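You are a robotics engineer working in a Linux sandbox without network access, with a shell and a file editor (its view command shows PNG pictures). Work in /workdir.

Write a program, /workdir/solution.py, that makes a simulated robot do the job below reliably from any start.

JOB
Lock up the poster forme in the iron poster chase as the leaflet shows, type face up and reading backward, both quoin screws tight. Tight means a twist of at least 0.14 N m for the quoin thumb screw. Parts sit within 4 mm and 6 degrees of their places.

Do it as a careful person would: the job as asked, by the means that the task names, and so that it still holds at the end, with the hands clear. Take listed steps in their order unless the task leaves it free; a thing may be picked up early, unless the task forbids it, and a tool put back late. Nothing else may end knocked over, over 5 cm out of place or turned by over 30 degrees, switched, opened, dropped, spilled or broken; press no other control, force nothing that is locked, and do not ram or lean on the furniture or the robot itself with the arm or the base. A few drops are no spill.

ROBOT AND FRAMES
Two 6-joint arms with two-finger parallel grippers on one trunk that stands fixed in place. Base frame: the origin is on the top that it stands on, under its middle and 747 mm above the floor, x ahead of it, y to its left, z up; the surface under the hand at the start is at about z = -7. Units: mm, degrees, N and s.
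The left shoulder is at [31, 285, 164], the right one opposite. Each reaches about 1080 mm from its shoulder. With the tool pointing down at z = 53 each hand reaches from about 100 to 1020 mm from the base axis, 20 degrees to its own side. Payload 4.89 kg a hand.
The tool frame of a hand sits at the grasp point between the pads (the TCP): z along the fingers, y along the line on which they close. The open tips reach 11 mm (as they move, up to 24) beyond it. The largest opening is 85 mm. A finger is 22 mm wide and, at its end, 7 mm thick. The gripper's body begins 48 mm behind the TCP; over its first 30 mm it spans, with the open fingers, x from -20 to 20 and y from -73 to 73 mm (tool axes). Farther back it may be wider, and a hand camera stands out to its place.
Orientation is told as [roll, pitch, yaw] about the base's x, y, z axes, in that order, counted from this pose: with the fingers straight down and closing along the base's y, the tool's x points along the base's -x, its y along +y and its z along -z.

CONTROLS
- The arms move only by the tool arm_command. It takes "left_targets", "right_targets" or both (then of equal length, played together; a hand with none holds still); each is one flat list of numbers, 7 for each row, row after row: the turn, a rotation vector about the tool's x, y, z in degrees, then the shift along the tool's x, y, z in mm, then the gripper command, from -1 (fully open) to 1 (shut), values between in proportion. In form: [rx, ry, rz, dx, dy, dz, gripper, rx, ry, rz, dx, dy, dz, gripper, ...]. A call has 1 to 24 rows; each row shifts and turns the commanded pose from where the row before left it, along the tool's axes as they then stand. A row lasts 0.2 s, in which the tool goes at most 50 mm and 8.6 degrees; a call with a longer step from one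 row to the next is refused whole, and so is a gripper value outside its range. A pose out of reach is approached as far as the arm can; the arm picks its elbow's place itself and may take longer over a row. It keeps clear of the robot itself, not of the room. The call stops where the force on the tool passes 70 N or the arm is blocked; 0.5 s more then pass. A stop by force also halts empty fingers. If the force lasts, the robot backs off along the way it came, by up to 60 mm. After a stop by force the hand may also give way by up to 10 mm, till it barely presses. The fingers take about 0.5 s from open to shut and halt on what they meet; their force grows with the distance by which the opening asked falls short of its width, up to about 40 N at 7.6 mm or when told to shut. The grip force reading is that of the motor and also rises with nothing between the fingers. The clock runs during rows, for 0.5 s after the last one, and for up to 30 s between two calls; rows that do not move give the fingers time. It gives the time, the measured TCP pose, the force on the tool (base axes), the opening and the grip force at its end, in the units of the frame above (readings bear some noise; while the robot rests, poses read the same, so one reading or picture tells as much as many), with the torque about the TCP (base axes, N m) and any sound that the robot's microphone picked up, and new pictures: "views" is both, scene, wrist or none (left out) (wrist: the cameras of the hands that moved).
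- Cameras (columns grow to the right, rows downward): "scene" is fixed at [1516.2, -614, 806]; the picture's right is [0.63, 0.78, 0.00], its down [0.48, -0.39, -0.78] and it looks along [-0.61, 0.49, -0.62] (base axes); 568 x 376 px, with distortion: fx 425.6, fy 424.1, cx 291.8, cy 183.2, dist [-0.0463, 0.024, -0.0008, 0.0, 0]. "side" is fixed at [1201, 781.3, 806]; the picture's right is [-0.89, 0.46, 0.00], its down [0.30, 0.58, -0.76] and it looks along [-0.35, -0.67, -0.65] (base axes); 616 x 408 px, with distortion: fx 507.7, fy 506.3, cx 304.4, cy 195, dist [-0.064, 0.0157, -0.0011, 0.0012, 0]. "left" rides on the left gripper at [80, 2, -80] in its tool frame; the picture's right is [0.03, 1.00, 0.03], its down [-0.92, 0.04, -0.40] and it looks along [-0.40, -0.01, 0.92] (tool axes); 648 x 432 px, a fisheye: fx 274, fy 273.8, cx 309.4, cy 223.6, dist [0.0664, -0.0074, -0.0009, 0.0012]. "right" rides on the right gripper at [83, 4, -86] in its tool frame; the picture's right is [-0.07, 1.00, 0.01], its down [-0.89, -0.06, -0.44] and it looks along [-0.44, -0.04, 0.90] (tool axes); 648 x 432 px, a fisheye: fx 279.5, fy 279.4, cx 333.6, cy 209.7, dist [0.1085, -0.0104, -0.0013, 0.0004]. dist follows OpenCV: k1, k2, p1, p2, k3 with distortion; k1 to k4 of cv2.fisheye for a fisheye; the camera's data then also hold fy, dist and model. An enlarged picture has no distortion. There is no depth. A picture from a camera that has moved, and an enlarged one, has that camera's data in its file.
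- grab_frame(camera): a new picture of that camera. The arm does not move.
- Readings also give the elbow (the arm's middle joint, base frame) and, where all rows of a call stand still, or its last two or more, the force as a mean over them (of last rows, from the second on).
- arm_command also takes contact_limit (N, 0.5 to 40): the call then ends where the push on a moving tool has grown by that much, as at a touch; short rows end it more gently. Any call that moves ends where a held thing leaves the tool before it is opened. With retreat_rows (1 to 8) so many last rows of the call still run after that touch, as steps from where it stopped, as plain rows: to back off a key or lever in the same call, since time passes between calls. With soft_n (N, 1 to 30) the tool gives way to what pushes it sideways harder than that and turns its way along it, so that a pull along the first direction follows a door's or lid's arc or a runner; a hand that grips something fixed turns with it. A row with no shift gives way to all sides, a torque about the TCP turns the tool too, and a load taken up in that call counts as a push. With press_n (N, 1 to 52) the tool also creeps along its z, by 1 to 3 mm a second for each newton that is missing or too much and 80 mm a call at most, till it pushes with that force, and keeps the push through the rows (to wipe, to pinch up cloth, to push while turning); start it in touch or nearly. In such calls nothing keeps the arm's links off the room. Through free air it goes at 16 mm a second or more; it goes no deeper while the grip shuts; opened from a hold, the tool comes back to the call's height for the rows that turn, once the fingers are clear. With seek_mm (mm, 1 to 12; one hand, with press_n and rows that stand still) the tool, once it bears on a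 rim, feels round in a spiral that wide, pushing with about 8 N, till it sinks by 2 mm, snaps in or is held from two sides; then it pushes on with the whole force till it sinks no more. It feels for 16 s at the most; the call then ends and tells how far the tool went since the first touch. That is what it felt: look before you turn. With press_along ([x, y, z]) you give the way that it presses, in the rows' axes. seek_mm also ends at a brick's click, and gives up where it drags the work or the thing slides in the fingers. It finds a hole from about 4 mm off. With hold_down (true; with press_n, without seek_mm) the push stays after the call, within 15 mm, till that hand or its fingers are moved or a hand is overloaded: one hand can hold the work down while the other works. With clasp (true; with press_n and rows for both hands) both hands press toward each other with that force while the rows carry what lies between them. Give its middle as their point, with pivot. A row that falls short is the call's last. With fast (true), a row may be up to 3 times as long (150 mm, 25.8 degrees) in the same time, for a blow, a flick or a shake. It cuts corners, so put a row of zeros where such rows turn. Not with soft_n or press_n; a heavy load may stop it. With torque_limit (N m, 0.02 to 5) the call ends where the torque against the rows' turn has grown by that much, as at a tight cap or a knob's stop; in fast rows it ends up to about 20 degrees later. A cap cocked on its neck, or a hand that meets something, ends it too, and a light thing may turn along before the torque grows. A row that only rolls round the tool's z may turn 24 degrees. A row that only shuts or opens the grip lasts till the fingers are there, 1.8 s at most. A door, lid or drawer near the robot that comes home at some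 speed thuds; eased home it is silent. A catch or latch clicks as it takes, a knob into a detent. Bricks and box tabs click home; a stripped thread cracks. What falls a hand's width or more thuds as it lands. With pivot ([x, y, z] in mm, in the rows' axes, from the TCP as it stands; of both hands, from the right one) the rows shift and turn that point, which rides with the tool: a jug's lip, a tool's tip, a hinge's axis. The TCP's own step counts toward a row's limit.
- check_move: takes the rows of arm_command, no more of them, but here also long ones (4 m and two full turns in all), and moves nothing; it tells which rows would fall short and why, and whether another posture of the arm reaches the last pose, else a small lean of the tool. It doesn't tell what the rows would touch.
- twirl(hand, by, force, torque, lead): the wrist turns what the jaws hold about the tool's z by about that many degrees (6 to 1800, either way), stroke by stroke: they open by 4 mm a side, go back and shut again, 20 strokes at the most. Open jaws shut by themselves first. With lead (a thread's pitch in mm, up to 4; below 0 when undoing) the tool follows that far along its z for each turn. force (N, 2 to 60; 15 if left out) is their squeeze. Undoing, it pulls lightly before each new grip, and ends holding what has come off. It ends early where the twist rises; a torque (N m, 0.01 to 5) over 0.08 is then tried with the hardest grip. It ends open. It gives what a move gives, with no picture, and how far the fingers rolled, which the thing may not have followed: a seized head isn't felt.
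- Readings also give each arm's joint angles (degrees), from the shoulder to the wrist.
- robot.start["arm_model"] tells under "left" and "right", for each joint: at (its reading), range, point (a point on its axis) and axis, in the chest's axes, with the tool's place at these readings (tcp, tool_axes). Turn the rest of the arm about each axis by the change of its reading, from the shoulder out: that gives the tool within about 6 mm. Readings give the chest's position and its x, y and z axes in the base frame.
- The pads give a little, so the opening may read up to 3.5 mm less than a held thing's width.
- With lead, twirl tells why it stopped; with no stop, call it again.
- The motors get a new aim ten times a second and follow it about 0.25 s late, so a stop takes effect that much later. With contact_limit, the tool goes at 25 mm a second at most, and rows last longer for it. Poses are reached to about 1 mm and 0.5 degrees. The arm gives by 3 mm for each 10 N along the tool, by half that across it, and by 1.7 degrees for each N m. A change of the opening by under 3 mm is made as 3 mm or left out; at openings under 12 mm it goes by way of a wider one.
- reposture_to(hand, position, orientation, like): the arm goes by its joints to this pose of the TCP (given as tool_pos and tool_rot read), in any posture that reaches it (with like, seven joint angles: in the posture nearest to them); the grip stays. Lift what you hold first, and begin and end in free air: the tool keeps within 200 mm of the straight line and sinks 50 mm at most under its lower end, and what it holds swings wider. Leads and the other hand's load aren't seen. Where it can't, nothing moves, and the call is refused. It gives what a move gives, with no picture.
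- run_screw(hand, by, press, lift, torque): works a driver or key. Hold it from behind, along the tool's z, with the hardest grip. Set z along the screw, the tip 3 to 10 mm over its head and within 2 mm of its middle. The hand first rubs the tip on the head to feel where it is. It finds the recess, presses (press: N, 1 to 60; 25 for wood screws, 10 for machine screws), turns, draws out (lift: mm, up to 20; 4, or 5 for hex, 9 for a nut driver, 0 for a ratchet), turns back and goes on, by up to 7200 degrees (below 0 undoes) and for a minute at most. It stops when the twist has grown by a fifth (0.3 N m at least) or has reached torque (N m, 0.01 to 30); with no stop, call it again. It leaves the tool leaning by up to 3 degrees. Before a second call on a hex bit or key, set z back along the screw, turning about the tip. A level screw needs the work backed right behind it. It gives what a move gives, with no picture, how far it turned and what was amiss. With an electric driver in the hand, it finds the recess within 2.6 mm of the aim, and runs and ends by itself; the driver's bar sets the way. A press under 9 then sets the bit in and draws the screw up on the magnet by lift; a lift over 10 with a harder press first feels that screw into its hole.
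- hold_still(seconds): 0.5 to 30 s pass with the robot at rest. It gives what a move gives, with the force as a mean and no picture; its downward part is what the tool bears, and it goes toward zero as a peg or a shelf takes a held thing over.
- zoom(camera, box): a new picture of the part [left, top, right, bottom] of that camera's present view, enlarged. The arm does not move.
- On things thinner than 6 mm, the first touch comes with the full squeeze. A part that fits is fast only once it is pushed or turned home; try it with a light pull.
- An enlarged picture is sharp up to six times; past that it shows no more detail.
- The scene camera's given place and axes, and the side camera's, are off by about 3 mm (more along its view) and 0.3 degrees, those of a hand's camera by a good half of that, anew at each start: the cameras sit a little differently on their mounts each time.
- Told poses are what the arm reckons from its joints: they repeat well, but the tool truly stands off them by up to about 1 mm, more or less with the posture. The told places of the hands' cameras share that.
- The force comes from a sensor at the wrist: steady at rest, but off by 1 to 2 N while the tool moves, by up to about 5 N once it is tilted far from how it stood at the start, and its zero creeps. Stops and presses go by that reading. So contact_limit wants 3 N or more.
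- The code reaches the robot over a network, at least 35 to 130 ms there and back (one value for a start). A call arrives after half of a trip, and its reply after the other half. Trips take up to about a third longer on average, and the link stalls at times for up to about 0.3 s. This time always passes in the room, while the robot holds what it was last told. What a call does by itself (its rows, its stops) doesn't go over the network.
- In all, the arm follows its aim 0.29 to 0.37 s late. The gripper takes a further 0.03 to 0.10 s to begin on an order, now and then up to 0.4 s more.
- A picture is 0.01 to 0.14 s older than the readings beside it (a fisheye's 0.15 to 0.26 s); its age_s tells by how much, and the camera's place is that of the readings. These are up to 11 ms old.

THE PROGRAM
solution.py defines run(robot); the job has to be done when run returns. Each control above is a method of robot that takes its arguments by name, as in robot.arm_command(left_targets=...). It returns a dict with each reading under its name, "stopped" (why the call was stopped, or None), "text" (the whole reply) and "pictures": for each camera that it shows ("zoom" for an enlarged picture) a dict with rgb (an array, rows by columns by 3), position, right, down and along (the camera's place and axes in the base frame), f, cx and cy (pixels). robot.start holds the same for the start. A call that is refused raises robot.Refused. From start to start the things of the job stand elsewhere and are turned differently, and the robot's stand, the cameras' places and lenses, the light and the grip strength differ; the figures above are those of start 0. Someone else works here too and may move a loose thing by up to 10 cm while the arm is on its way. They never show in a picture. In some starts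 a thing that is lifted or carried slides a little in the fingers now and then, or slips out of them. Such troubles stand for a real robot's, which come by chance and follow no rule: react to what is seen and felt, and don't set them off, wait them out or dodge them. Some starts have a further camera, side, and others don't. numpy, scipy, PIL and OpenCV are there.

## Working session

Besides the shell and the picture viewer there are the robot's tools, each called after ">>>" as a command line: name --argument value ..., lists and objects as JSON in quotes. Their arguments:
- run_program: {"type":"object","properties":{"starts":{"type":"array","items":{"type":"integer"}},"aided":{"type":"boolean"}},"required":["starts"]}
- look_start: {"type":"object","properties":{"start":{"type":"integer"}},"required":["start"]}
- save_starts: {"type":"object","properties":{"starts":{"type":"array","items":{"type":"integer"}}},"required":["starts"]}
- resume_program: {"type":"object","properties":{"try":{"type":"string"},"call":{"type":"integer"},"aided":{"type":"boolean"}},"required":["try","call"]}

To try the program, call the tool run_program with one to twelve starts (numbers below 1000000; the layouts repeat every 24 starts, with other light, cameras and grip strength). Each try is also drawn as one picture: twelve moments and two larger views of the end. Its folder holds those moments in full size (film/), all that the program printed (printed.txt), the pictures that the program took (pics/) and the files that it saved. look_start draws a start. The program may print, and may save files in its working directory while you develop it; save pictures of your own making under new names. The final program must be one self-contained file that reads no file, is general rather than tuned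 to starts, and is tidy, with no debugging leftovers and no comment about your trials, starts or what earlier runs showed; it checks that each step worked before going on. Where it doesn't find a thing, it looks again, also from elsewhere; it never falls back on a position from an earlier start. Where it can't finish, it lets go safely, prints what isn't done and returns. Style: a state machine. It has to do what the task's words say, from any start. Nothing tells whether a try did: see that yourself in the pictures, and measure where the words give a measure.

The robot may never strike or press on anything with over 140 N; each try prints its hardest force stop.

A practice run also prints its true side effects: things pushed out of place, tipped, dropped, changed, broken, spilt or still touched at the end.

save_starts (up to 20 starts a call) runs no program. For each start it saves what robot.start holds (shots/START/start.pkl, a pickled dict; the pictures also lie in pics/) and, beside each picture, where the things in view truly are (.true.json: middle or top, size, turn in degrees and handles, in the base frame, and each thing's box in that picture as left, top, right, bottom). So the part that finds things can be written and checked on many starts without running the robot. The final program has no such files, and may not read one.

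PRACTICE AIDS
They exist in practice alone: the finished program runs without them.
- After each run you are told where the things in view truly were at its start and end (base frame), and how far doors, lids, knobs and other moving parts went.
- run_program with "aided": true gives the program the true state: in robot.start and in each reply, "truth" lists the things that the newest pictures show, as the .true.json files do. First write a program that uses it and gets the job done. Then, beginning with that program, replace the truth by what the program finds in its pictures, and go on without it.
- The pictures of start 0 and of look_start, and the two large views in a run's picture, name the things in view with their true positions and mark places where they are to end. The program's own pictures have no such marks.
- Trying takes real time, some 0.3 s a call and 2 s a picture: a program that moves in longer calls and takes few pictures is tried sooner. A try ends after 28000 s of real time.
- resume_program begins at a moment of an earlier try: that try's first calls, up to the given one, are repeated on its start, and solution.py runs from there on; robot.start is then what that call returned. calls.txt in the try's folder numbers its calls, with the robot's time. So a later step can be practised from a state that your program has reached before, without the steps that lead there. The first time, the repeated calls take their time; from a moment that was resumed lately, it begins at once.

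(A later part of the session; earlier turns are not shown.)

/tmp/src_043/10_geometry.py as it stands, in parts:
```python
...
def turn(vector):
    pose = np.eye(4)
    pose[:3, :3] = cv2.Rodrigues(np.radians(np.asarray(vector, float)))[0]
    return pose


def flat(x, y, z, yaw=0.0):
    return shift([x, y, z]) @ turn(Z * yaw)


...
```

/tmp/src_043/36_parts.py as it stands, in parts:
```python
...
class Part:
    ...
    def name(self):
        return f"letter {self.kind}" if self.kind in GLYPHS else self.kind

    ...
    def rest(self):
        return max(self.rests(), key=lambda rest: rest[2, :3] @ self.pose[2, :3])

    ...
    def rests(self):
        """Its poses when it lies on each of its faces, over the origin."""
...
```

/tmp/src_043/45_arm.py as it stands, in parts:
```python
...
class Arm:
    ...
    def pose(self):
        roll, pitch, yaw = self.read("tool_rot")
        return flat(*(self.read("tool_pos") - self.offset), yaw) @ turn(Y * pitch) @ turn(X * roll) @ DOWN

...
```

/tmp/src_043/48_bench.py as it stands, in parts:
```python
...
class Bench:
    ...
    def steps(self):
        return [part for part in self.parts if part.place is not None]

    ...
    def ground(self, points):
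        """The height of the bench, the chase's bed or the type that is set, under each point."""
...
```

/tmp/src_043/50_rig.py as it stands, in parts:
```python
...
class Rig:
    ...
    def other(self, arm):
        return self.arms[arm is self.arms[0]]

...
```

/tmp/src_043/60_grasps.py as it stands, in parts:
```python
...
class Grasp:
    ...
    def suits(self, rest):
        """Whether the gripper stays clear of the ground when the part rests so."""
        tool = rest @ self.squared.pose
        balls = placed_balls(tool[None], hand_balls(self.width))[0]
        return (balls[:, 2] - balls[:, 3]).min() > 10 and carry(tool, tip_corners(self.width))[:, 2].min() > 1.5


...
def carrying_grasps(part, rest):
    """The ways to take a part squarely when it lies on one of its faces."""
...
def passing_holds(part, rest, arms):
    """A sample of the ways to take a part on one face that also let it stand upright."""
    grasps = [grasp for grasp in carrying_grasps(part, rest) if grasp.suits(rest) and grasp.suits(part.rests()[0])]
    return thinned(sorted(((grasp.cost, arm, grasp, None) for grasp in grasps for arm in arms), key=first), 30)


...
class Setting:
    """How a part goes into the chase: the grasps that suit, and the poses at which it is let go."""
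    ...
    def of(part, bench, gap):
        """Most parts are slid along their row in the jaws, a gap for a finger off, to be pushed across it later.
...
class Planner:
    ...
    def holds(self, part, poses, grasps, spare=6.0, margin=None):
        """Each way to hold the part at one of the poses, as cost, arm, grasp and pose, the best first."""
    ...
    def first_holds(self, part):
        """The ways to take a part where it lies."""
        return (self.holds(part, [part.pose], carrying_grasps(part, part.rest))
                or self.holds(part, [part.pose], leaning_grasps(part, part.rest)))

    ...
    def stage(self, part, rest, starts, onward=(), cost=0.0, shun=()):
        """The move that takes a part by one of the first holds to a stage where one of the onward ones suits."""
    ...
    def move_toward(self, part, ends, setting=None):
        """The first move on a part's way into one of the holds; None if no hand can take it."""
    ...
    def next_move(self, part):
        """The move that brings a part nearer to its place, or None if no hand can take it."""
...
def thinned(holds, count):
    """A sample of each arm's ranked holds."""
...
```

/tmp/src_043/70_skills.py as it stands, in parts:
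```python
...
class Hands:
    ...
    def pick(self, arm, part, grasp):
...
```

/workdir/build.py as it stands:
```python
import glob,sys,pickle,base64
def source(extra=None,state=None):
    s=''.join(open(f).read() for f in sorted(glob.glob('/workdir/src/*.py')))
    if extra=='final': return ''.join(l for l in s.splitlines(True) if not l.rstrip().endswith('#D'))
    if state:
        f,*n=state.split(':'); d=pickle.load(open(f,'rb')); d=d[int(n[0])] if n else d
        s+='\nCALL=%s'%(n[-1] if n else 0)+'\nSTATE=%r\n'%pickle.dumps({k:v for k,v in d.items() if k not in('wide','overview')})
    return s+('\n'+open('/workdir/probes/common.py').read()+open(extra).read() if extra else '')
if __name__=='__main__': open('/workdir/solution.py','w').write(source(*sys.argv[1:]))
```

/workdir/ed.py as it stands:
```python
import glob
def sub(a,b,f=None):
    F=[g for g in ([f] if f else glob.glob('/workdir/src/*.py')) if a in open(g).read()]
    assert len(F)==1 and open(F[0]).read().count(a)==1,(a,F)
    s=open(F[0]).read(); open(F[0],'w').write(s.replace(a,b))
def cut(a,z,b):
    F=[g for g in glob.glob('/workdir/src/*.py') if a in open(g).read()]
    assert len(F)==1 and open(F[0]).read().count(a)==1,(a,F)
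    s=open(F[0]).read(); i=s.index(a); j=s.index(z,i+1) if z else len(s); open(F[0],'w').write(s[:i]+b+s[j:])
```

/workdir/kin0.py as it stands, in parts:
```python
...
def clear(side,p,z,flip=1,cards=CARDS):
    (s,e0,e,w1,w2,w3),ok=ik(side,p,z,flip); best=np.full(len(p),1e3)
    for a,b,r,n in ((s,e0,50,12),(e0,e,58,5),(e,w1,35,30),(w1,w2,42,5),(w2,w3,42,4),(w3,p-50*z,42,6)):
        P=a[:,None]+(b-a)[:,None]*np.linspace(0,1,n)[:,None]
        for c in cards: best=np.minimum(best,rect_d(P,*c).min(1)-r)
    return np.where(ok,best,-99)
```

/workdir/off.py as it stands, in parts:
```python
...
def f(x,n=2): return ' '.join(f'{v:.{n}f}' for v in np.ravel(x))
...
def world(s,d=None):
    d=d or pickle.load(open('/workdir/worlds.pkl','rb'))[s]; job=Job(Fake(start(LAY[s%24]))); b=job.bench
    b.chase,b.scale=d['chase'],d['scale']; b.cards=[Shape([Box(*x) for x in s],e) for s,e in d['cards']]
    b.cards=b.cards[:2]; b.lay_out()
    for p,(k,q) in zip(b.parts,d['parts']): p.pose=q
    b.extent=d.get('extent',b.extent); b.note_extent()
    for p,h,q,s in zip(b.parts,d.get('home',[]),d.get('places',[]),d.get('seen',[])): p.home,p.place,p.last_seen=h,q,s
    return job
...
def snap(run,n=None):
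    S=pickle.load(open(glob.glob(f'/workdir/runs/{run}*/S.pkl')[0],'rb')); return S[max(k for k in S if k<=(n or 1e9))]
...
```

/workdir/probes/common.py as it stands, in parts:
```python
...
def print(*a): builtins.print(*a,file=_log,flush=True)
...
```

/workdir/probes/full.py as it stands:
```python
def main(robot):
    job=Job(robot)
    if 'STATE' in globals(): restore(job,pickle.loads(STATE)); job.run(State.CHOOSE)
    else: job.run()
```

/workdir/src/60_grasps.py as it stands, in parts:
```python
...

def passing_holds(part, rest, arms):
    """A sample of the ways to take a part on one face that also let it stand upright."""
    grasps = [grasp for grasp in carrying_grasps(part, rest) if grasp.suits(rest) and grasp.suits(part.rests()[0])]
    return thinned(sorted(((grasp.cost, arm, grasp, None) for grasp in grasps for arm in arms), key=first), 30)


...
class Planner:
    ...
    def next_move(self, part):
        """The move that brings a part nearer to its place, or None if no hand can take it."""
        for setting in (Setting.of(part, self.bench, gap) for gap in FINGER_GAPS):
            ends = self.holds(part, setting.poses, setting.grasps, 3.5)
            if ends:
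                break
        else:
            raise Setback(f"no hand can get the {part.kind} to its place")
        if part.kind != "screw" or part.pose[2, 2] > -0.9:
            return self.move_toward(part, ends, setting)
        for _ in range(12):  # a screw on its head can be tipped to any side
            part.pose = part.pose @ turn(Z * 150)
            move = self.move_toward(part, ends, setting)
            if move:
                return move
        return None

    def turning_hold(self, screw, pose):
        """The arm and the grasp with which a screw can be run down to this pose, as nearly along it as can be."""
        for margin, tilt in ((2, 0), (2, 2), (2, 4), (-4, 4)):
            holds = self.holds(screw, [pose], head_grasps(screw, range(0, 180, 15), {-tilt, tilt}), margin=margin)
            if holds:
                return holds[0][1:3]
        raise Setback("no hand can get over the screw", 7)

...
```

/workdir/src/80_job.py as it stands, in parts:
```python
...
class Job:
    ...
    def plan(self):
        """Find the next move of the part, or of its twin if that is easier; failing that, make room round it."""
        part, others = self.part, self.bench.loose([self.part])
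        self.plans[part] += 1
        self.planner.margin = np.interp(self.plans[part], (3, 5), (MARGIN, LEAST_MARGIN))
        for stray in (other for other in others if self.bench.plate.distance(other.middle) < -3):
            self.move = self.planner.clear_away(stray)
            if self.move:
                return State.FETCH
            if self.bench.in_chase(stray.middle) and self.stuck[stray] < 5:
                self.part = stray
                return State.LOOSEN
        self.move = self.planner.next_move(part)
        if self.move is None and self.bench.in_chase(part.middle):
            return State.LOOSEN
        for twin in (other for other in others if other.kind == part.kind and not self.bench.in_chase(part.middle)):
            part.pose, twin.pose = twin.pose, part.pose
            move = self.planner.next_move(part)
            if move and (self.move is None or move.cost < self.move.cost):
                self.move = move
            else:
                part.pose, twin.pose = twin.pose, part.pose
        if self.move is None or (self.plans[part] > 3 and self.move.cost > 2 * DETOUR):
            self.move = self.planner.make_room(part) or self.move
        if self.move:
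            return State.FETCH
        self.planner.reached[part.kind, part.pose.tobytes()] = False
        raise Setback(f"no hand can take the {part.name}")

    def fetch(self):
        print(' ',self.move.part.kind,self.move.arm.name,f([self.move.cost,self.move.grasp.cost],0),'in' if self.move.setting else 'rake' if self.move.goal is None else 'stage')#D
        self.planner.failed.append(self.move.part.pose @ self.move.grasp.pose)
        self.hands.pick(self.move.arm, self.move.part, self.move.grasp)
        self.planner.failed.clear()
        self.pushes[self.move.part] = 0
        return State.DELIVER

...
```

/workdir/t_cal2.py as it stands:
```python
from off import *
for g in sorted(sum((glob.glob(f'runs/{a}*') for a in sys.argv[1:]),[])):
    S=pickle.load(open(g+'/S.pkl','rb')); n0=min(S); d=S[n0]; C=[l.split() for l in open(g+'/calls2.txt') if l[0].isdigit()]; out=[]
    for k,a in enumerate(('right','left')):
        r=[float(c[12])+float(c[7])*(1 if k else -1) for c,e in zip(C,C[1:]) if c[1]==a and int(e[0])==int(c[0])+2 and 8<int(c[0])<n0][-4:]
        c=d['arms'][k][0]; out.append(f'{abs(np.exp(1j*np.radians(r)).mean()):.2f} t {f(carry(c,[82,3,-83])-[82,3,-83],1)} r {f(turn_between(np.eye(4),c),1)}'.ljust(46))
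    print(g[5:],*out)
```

```bash
cd /workdir && export OMP_NUM_THREADS=1 OPENBLAS_NUM_THREADS=1; cat > e.py <<'E'
from ed import *
sub('''        self.planner.failed.append(self.move.part.pose @ self.move.grasp.pose)
        self.hands.pick(self.move.arm, self.move.part, self.move.grasp)
        self.planner.failed.clear()
''','''        tool = self.move.part.pose @ self.move.grasp.pose
        try:
            self.hands.pick(self.move.arm, self.move.part, self.move.grasp)
        except Setback:
            self.planner.failed.append(tool)
            raise
        self.planner.failed.clear()
''')
sub('''        self.planner.reached[part.kind, part.pose.tobytes()] = False
        raise''','''        self.planner.reached[part.kind, part.pose.tobytes()] = bool(self.planner.failed)
        self.planner.failed.clear()
        raise''')
E
python e.py; sed -n 1,110p src/36_parts.py; grep -n "screw" src/20_models.py
```

```text
# ----------------------------------------------------------------------------
# Finding the loose parts
# ----------------------------------------------------------------------------
BELIEVABLE, CLEAR = 0.55, 0.75


@dataclass(eq=False)
class Part:
    kind: str
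    shape: Shape
    pose: np.ndarray = None
    place: np.ndarray = None
    last_seen: np.ndarray = None
    lead: float = 0.0   # how much better it has looked this way round than the other
    home: bool = False  # pushed until it bore, or screwed tight

    @property
    def name(self):
        return f"letter {self.kind}" if self.kind in GLYPHS else self.kind

    @property
    def hull(self):
        return self.shape.hull.at(self.pose)

    @property
    def middle(self):
        return self.hull.pose[:3, 3]

    @property
    def rest(self):
        return max(self.rests(), key=lambda rest: rest[2, :3] @ self.pose[2, :3])

    def forget(self):
        self.last_seen, self.pose, self.home = self.middle, None, False

    def near_place(self, distance, angle):
        if self.pose is None or self.pose[2, 2] < 0.99:
            return False
        period = 360 if self.kind in GLYPHS and self.kind != "I" else 180
        askew = abs(wrap(heading(self.pose[:, 0]) - heading(self.place[:, 0]), period))
        x, y, z = (self.pose - self.place)[:3, 3]
        return np.hypot(x, y) < distance and z < 3 and (askew < angle or self.kind == "screw")

    def boxes(self, pose=None):
        """The room that it takes up at a pose, or where it lies."""
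        boxes = [self.shape.hull]
        if self.kind == "quoin":
            boss = 2 * BOSS_RADIUS * self.shape.size[2] / BOSS_TOP
            boxes = [self.shape.solids[0], Box.standing(boss, boss, 0, self.shape.size[2])]
        elif self.kind == "screw":
            width, _, height = self.shape.size
            boxes = [Box.standing(width, width, height * STEM / SCREW_TOP, height), self.shape.solids[-1]]
        return [box.at(self.pose if pose is None else pose) for box in boxes]

    def rests(self):
        """Its poses when it lies on each of its faces, over the origin."""
        rests = []
        for face in FACES[self.kind]:
            middle = carry(turn(face), self.shape.hull.pose[:3, 3])
            rests.append(shift([*-middle[:2], -carry(turn(face), self.shape.edges)[..., 2].min()]) @ turn(face))
        return rests


def inked(part, points):
    """Which points of a letter, in its own frame, lie on its printing face."""
    scale = part.shape.size[1] / BODY
    outlines = [scale * np.reshape(flat_list, (-1, 2)) for flat_list in GLYPHS[part.kind]]
    return np.array([sum(cv2.pointPolygonTest(np.float32(outline), (x, y), False) > 0 for outline in outlines) == 1
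                     for x, y, _ in points.tolist()])


def stem_doubt(view, part, pose):
    """How far a view shows a screw's stem on the wrong side of its head, or none on the right side."""
    head, doubt = part.shape.solids[0].at(pose), 0.0
    centre, axis = head.pose[:3, 3], head.pose[:3, 2]
    aside = 6 * unit(np.cross(axis + 1e-3, view.eye - centre))
    for side in (1, -1)[:1 + (axis[2] < 0.9)]:
        points = centre + side * np.outer(head.half[2] + np.linspace(3, 12, 10), axis)
        points = points[view.sees(points, [box.grown(1).at(pose) for box in part.shape.solids[:-1]])]
        if len(points) > 3:
            lanes = [points + np.multiply.outer(lane + np.array([[-0.2], [0], [0.2]]), aside) for lane in (0, -1, 1)]
            stem, *flanks = (np.log(view.colours(view.project(lane)) + 40).mean(0) for lane in lanes)
            left, right = (stem - flank - 0.7 * (stem - flank).mean(1, keepdims=True) for flank in flanks)
            shown = np.clip(np.median((left * right).sum(1)) / 0.014 - 0.3, 0, 1)
            doubt += 0.5 * shown if side > 0 else 0.25 * (1 - shown)
    return doubt


def colour_doubt(views, part, pose):
    """How badly the colours on top of a part at this pose suit it; 0 if they suit it well."""
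    up = max((X, -X, Y, -Y, Z, -Z), key=lambda axis: axis @ pose[2, :3])
    face_up = part.kind in GLYPHS and up[2] > 0
    box = part.shape.hull if face_up else part.shape.solids[0]
    points = box.grown(np.where(up, 0, -1.5)).points(2.5)
    points = points[points @ up > (points @ up).max() - 0.1]
    ink, placed, doubts = inked(part, points) if face_up else None, carry(pose, points), []
    for view in views:
        seen = view.sees(placed)
        if seen.mean() > 0.6:
            colours = view.colours(view.project(placed[seen]))
            tints = -np.diff(colours, axis=1) / (colours.mean(1, keepdims=True) + 20)
            material, doubt = part.kind if part.kind in TINTS else "wood", 0.0
            if face_up:
                material, contrast = ("red ink", (1, -1)) if part.kind in "SALE" else ("black ink", (0, -1))
                likeness = unit((tints - tints.mean(0)) @ contrast) @ unit(ink[seen] - ink[seen].mean())
                tints, doubt = tints[ink[seen]], 0.5 * max(0, 0.75 - likeness) * (part.kind != "I")
            elif material == "wood":
                doubt = max(0, np.ptp(np.percentile(tints[:, 1], [15, 85])) - 0.1)
            elif material == "screw":
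                doubt = stem_doubt(view, part, pose)
122:    "screw": Shape([*drum(HEAD_RADIUS, STEM, SCREW_TOP), Box.standing(4, 4, 0, STEM)],
134:    "screw": [0 * X, 55 * X, 90 * X, 180 * X], "block": [0 * X, 90 * X],
136:ANY_WAY_UP = ("screw", "block")  # the others lie upright unless they have fallen
142:    "screw": [(-0.05, 0.14), (0.62, 2)], "block": [(-0.08, 0.05), (0.35, 0.5)],
```

```bash
cd /workdir && export OMP_NUM_THREADS=1 OPENBLAS_NUM_THREADS=1; cat > t.py <<'E'
from off import *
job=world(245,snap('043_start245',880)); b=job.bench; b.step=16; p=b.steps[16]; P=job.planner
print(p.pose.round(2), p.shape.size)
setting=Setting.of(p,b,16); ends=P.holds(p,setting.poses,setting.grasps,3.5)
print(len(ends),Counter((e[1].name,e[2].cost) for e in ends))
starts=P.first_holds(p); print(len(starts))
def tilt(g): return round(np.degrees(np.arccos(-g.pose[2,2])))
print(Counter((s[1].name,tilt(s[2])) for s in starts))
for r in p.rests():
    ok=[s for s in starts if s[2].suits(r)]
    ph=passing_holds(p,r,job.rig.arms)
    print(f(r[2]),len(ok),Counter((s[1].name,tilt(s[2])) for s in ok),'onward',Counter(tilt(h[2]) for h in ph))
    t=time.time(); m=P.stage(p,r,starts,ph); print(m and m.cost,time.time()-t)
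    t=time.time(); m=P.stage(p,r,starts,[]); print(m and m.cost,time.time()-t)
E
python t.py
```

```text
[[  1.   -0.    0.  891.9]
 [ -0.   -1.   -0.  231.9]
 [  0.    0.   -1.   24.5]
 [  0.    0.    0.    1. ]] [23.9 23.9 26. ]
204 Counter({('left', 15): 24, ('right', 15): 24, ('left', 30): 24, ('right', 30): 24, ('left', 45): 24, ('right', 45): 24, ('left', 55): 24, ('left', 0): 12, ('right', 0): 12, ('right', 55): 12})
86
Counter({('left', 170): 43, ('left', 180): 23, ('left', 160): 16, ('left', 150): 4})
0.00 0.00 1.00 0.00 0 Counter() onward Counter({0: 24, 10: 14, 20: 8, 30: 6, 40: 4, 50: 4})
None 0.0023431777954101562
None 0.0022933483123779297
0.00 0.82 0.57 2.36 0 Counter() onward Counter({40: 12, 30: 12, 20: 12, 10: 10, 50: 6, 0: 4})
None 0.002399444580078125
None 0.0023071765899658203
0.00 1.00 0.00 11.93 0 Counter() onward Counter({50: 6, 40: 6})
None 0.0023539066314697266
None 0.0022552013397216797
0.00 0.00 -1.00 25.98 86 Counter({('left', 170): 43, ('left', 180): 23, ('left', 160): 16, ('left', 150): 4}) onward Counter()
0.22684942824837845 1.1603810787200928
0.22684942824837845 1.1547229290008545
```

```bash
cd /workdir && export OMP_NUM_THREADS=1 OPENBLAS_NUM_THREADS=1; sed -n 128,137p src/20_models.py; grep -n passing_holds src/*; cat > e.py <<'E'
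from ed import *
cut('def passing_holds(','    return thinned(sorted','''def passing_holds(part, rest, arms):
    """A sample of the ways to take a part on one face that let it stand upright, or a quarter turn nearer to that."""
    better = [other for other in part.rests() if other[2, 2] > 0.9 + min(rest[2, 2], 0)]
    grasps = [grasp for grasp in carrying_grasps(part, rest) if grasp.suits(rest) and any(map(grasp.suits, better))]
''')
cut('''        if part.kind != "screw" or part.pose[2, 2] > -0.9:''','    def turning_hold','''        move = self.move_toward(part, ends, setting)
        for _ in range(12 * (part.kind == "screw" and part.pose[2, 2] < -0.9)):
            if move and move.goal[2, 2] > -0.9:
                break
            part.pose = part.pose @ turn(Z * 150)  # a screw on its head can be tipped to any side
            move = self.move_toward(part, ends, setting)
        return move

''')
E
python e.py; cat > t.py <<'E'
from off import *
import off
from multiprocessing import Pool
def one(a):
    run,n,idx,xy,face=a
    job=world(int(run.split('start')[1]),snap(run,n)); b=job.bench; b.step=idx; p=b.steps[idx]; P=job.planner
    if xy: p.pose=flat(*xy[:2],b.ground(np.array([*xy[:2],0.])),xy[2])@p.rests()[face]
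    out=[]
    for i in range(7):
        t=time.time(); m=P.next_move(p)
        if m is None: out.append('None'); break
        out.append(f'{m.arm.name[0]} {m.cost:.0f} up{m.goal[2,2]:.1f} ({time.time()-t:.0f}s)')
        if m.setting: out.append('IN'); break
        p.pose=m.goal
    print(a,p.kind,' | '.join(out),flush=True)
C=[('043_start245',880,16,None,3),('043_start245',880,16,(950,100,0),3),('043_start245',880,16,(700,300,0),3),('043_start245',880,16,(700,-300,0),3),('043_start245',880,16,(940,-400,0),3),
 ('043_start256',231,2,(880,-50,20),-1),('043_start256',231,2,(940,-90,70),-1),('043_start256',231,2,(640,-150,70),-1)]
with Pool(2) as Q: Q.map(one,C,1)
E
time python t.py
```

```text
CHASE, CARD = chase(), card()

# The turns that lay a thing on each face on which it can rest, upright first
FACES = {
    **{name: [0 * X, 90 * Y, -90 * Y, 180 * Y, 90 * X, -90 * X] for name in GLYPHS},
    "beech stick": [0 * X], "side stick": [0 * X], "rule": [0 * X, 90 * X], "quoin": [0 * X, 90 * X],
    "screw": [0 * X, 55 * X, 90 * X, 180 * X], "block": [0 * X, 90 * X],
}
ANY_WAY_UP = ("screw", "block")  # the others lie upright unless they have fallen
# The least and the most redness and yellowness of each material
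src/60_grasps.py:98:def passing_holds(part, rest, arms):
src/60_grasps.py:270:            plans += [(upright, passing_holds(part, upright, arms))]
src/60_grasps.py:272:            plans += [(upright, []), *((rest, passing_holds(part, rest, self.rig.arms)) for rest in others)]
src/60_grasps.py:313:                       for cost, arm, grasp, _ in passing_holds(part, part.rests()[0], self.rig.arms)]
('043_start245', 880, 16, (950, 100, 0), 3) screw None
('043_start245', 880, 16, (700, 300, 0), 3) screw l 1832 up0.0 (4s) | l 505 up1.0 (1s) | l 2 up1.0 (0s) | IN
('043_start245', 880, 16, (700, -300, 0), 3) screw r 1739 up0.0 (1s) | r 112 up1.0 (0s) | IN
('043_start245', 880, 16, (940, -400, 0), 3) screw r 1731 up0.0 (8s) | r 104 up1.0 (0s) | IN
('043_start256', 231, 2, (880, -50, 20), -1) N None
('043_start256', 231, 2, (940, -90, 70), -1) N r 1429 up0.0 (1s) | r 399 up1.0 (1s) | r 16 up1.0 (0s) | IN
('043_start256', 231, 2, (640, -150, 70), -1) N r 1730 up0.0 (1s) | r 395 up1.0 (1s) | r 15 up1.0 (0s) | IN
('043_start245', 880, 16, None, 3) screw l 1944 up-1.0 (29s) | l 1831 up0.0 (1s) | l 488 up1.0 (1s) | l 0 up1.0 (0s) | IN
real	0m31.880s
user	0m51.280s
sys	0m2.067s
```

```bash
cd /workdir && export OMP_NUM_THREADS=1 OPENBLAS_NUM_THREADS=1; cat > e.py <<'E'
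from ed import *
sub('[0 * X, 90 * Y, -90 * Y, 180 * Y, 90 * X, -90 * X]','[0 * X, 90 * Y, -90 * Y, 90 * X, -90 * X, 180 * Y]')
E
python e.py; grep -n "FACES\|rests()" src/* | cut -c1-170; python t_cal2.py 043 2>&1 | cut -c1-120; python build.py probes/full.py
```

```text
src/20_models.py:131:FACES = {
src/36_parts.py:31:        return max(self.rests(), key=lambda rest: rest[2, :3] @ self.pose[2, :3])
src/36_parts.py:58:        for face in FACES[self.kind]:
src/36_parts.py:145:    for rest in part.rests():
src/36_parts.py:169:    for rest in part.rests()[:None if toppled else 1]:
src/36_parts.py:187:    for rest, height in itertools.product(part.rests(), z + np.arange(4, 40, 8)):
src/48_bench.py:155:        identify(chart, self.parts, self.top, self.low(held), FACES)
src/48_bench.py:158:        identify(chart, self.parts, bed, taken, FACES, self.in_chase(chart.points(bed)))
src/60_grasps.py:100:    better = [other for other in part.rests() if other[2, 2] > 0.9 + min(rest[2, 2], 0)]
src/60_grasps.py:267:        upright, *others = part.rests()
src/60_grasps.py:314:                       for cost, arm, grasp, _ in passing_holds(part, part.rests()[0], self.rig.arms)]
src/60_grasps.py:326:        ways = [rest @ turn(pitch * arm.hold[1, :3]) for pitch in (0, 8, -8, 18, -18, 35, -35) for rest in part.rests()]
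043_start240 0.07 t -2.2 0.8 0.9 r -0.1 0.3 -0.0            0.07 t -0.7 1.4 -3.0 r -0.1 -0.1 0.0          
043_start241 0.02 t 0.1 -0.6 1.8 r -0.1 -0.0 0.1            0.00 t 1.9 2.0 -1.2 r -0.1 -0.1 0.4           
043_start242 0.10 t -0.4 -1.0 -3.7 r -0.0 0.2 0.3           0.00 t 0.5 0.2 -4.7 r -0.1 0.2 -0.1           
043_start243 0.07 t -0.1 -0.4 -0.7 r 0.0 0.1 0.1            0.00 t -1.8 0.3 -3.7 r -0.1 -0.0 0.2          
043_start245 0.06 t -2.4 -0.9 3.3 r 0.0 0.0 -0.1            0.07 t 0.9 0.7 -2.8 r -0.0 -0.0 0.2           
043_start246 0.07 t -1.9 -0.5 0.6 r 0.0 -0.2 0.3            0.07 t 1.4 0.6 -2.6 r 0.2 0.1 0.2             
043_start249 0.06 t -3.2 -1.6 4.2 r -0.1 0.0 -0.1           0.07 t -1.8 0.8 -0.4 r -0.1 0.1 0.0           
043_start254 0.07 t 0.6 -1.5 -1.6 r -0.2 0.1 -0.1           0.10 t -0.4 0.7 -0.3 r -0.0 0.3 0.0           
043_start256 0.07 t -2.4 -0.4 -1.3 r 0.2 0.2 0.0            0.06 t -0.1 0.6 -5.1 r 0.0 0.1 0.2            
043_start257 0.07 t -0.2 -0.7 1.2 r 0.2 0.0 0.1             0.00 t -0.5 -0.3 -3.0 r 0.1 0.0 0.1           
043_start261 0.00 t -1.3 -3.1 0.0 r -0.0 0.1 -0.0           0.07 t -0.2 -0.4 -0.2 r -0.1 0.2 0.1          
043_start268 0.07 t -2.9 0.0 4.3 r 0.0 0.0 0.2              0.00 t -4.0 -0.3 -0.0 r -0.0 -0.1 0.1         
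```

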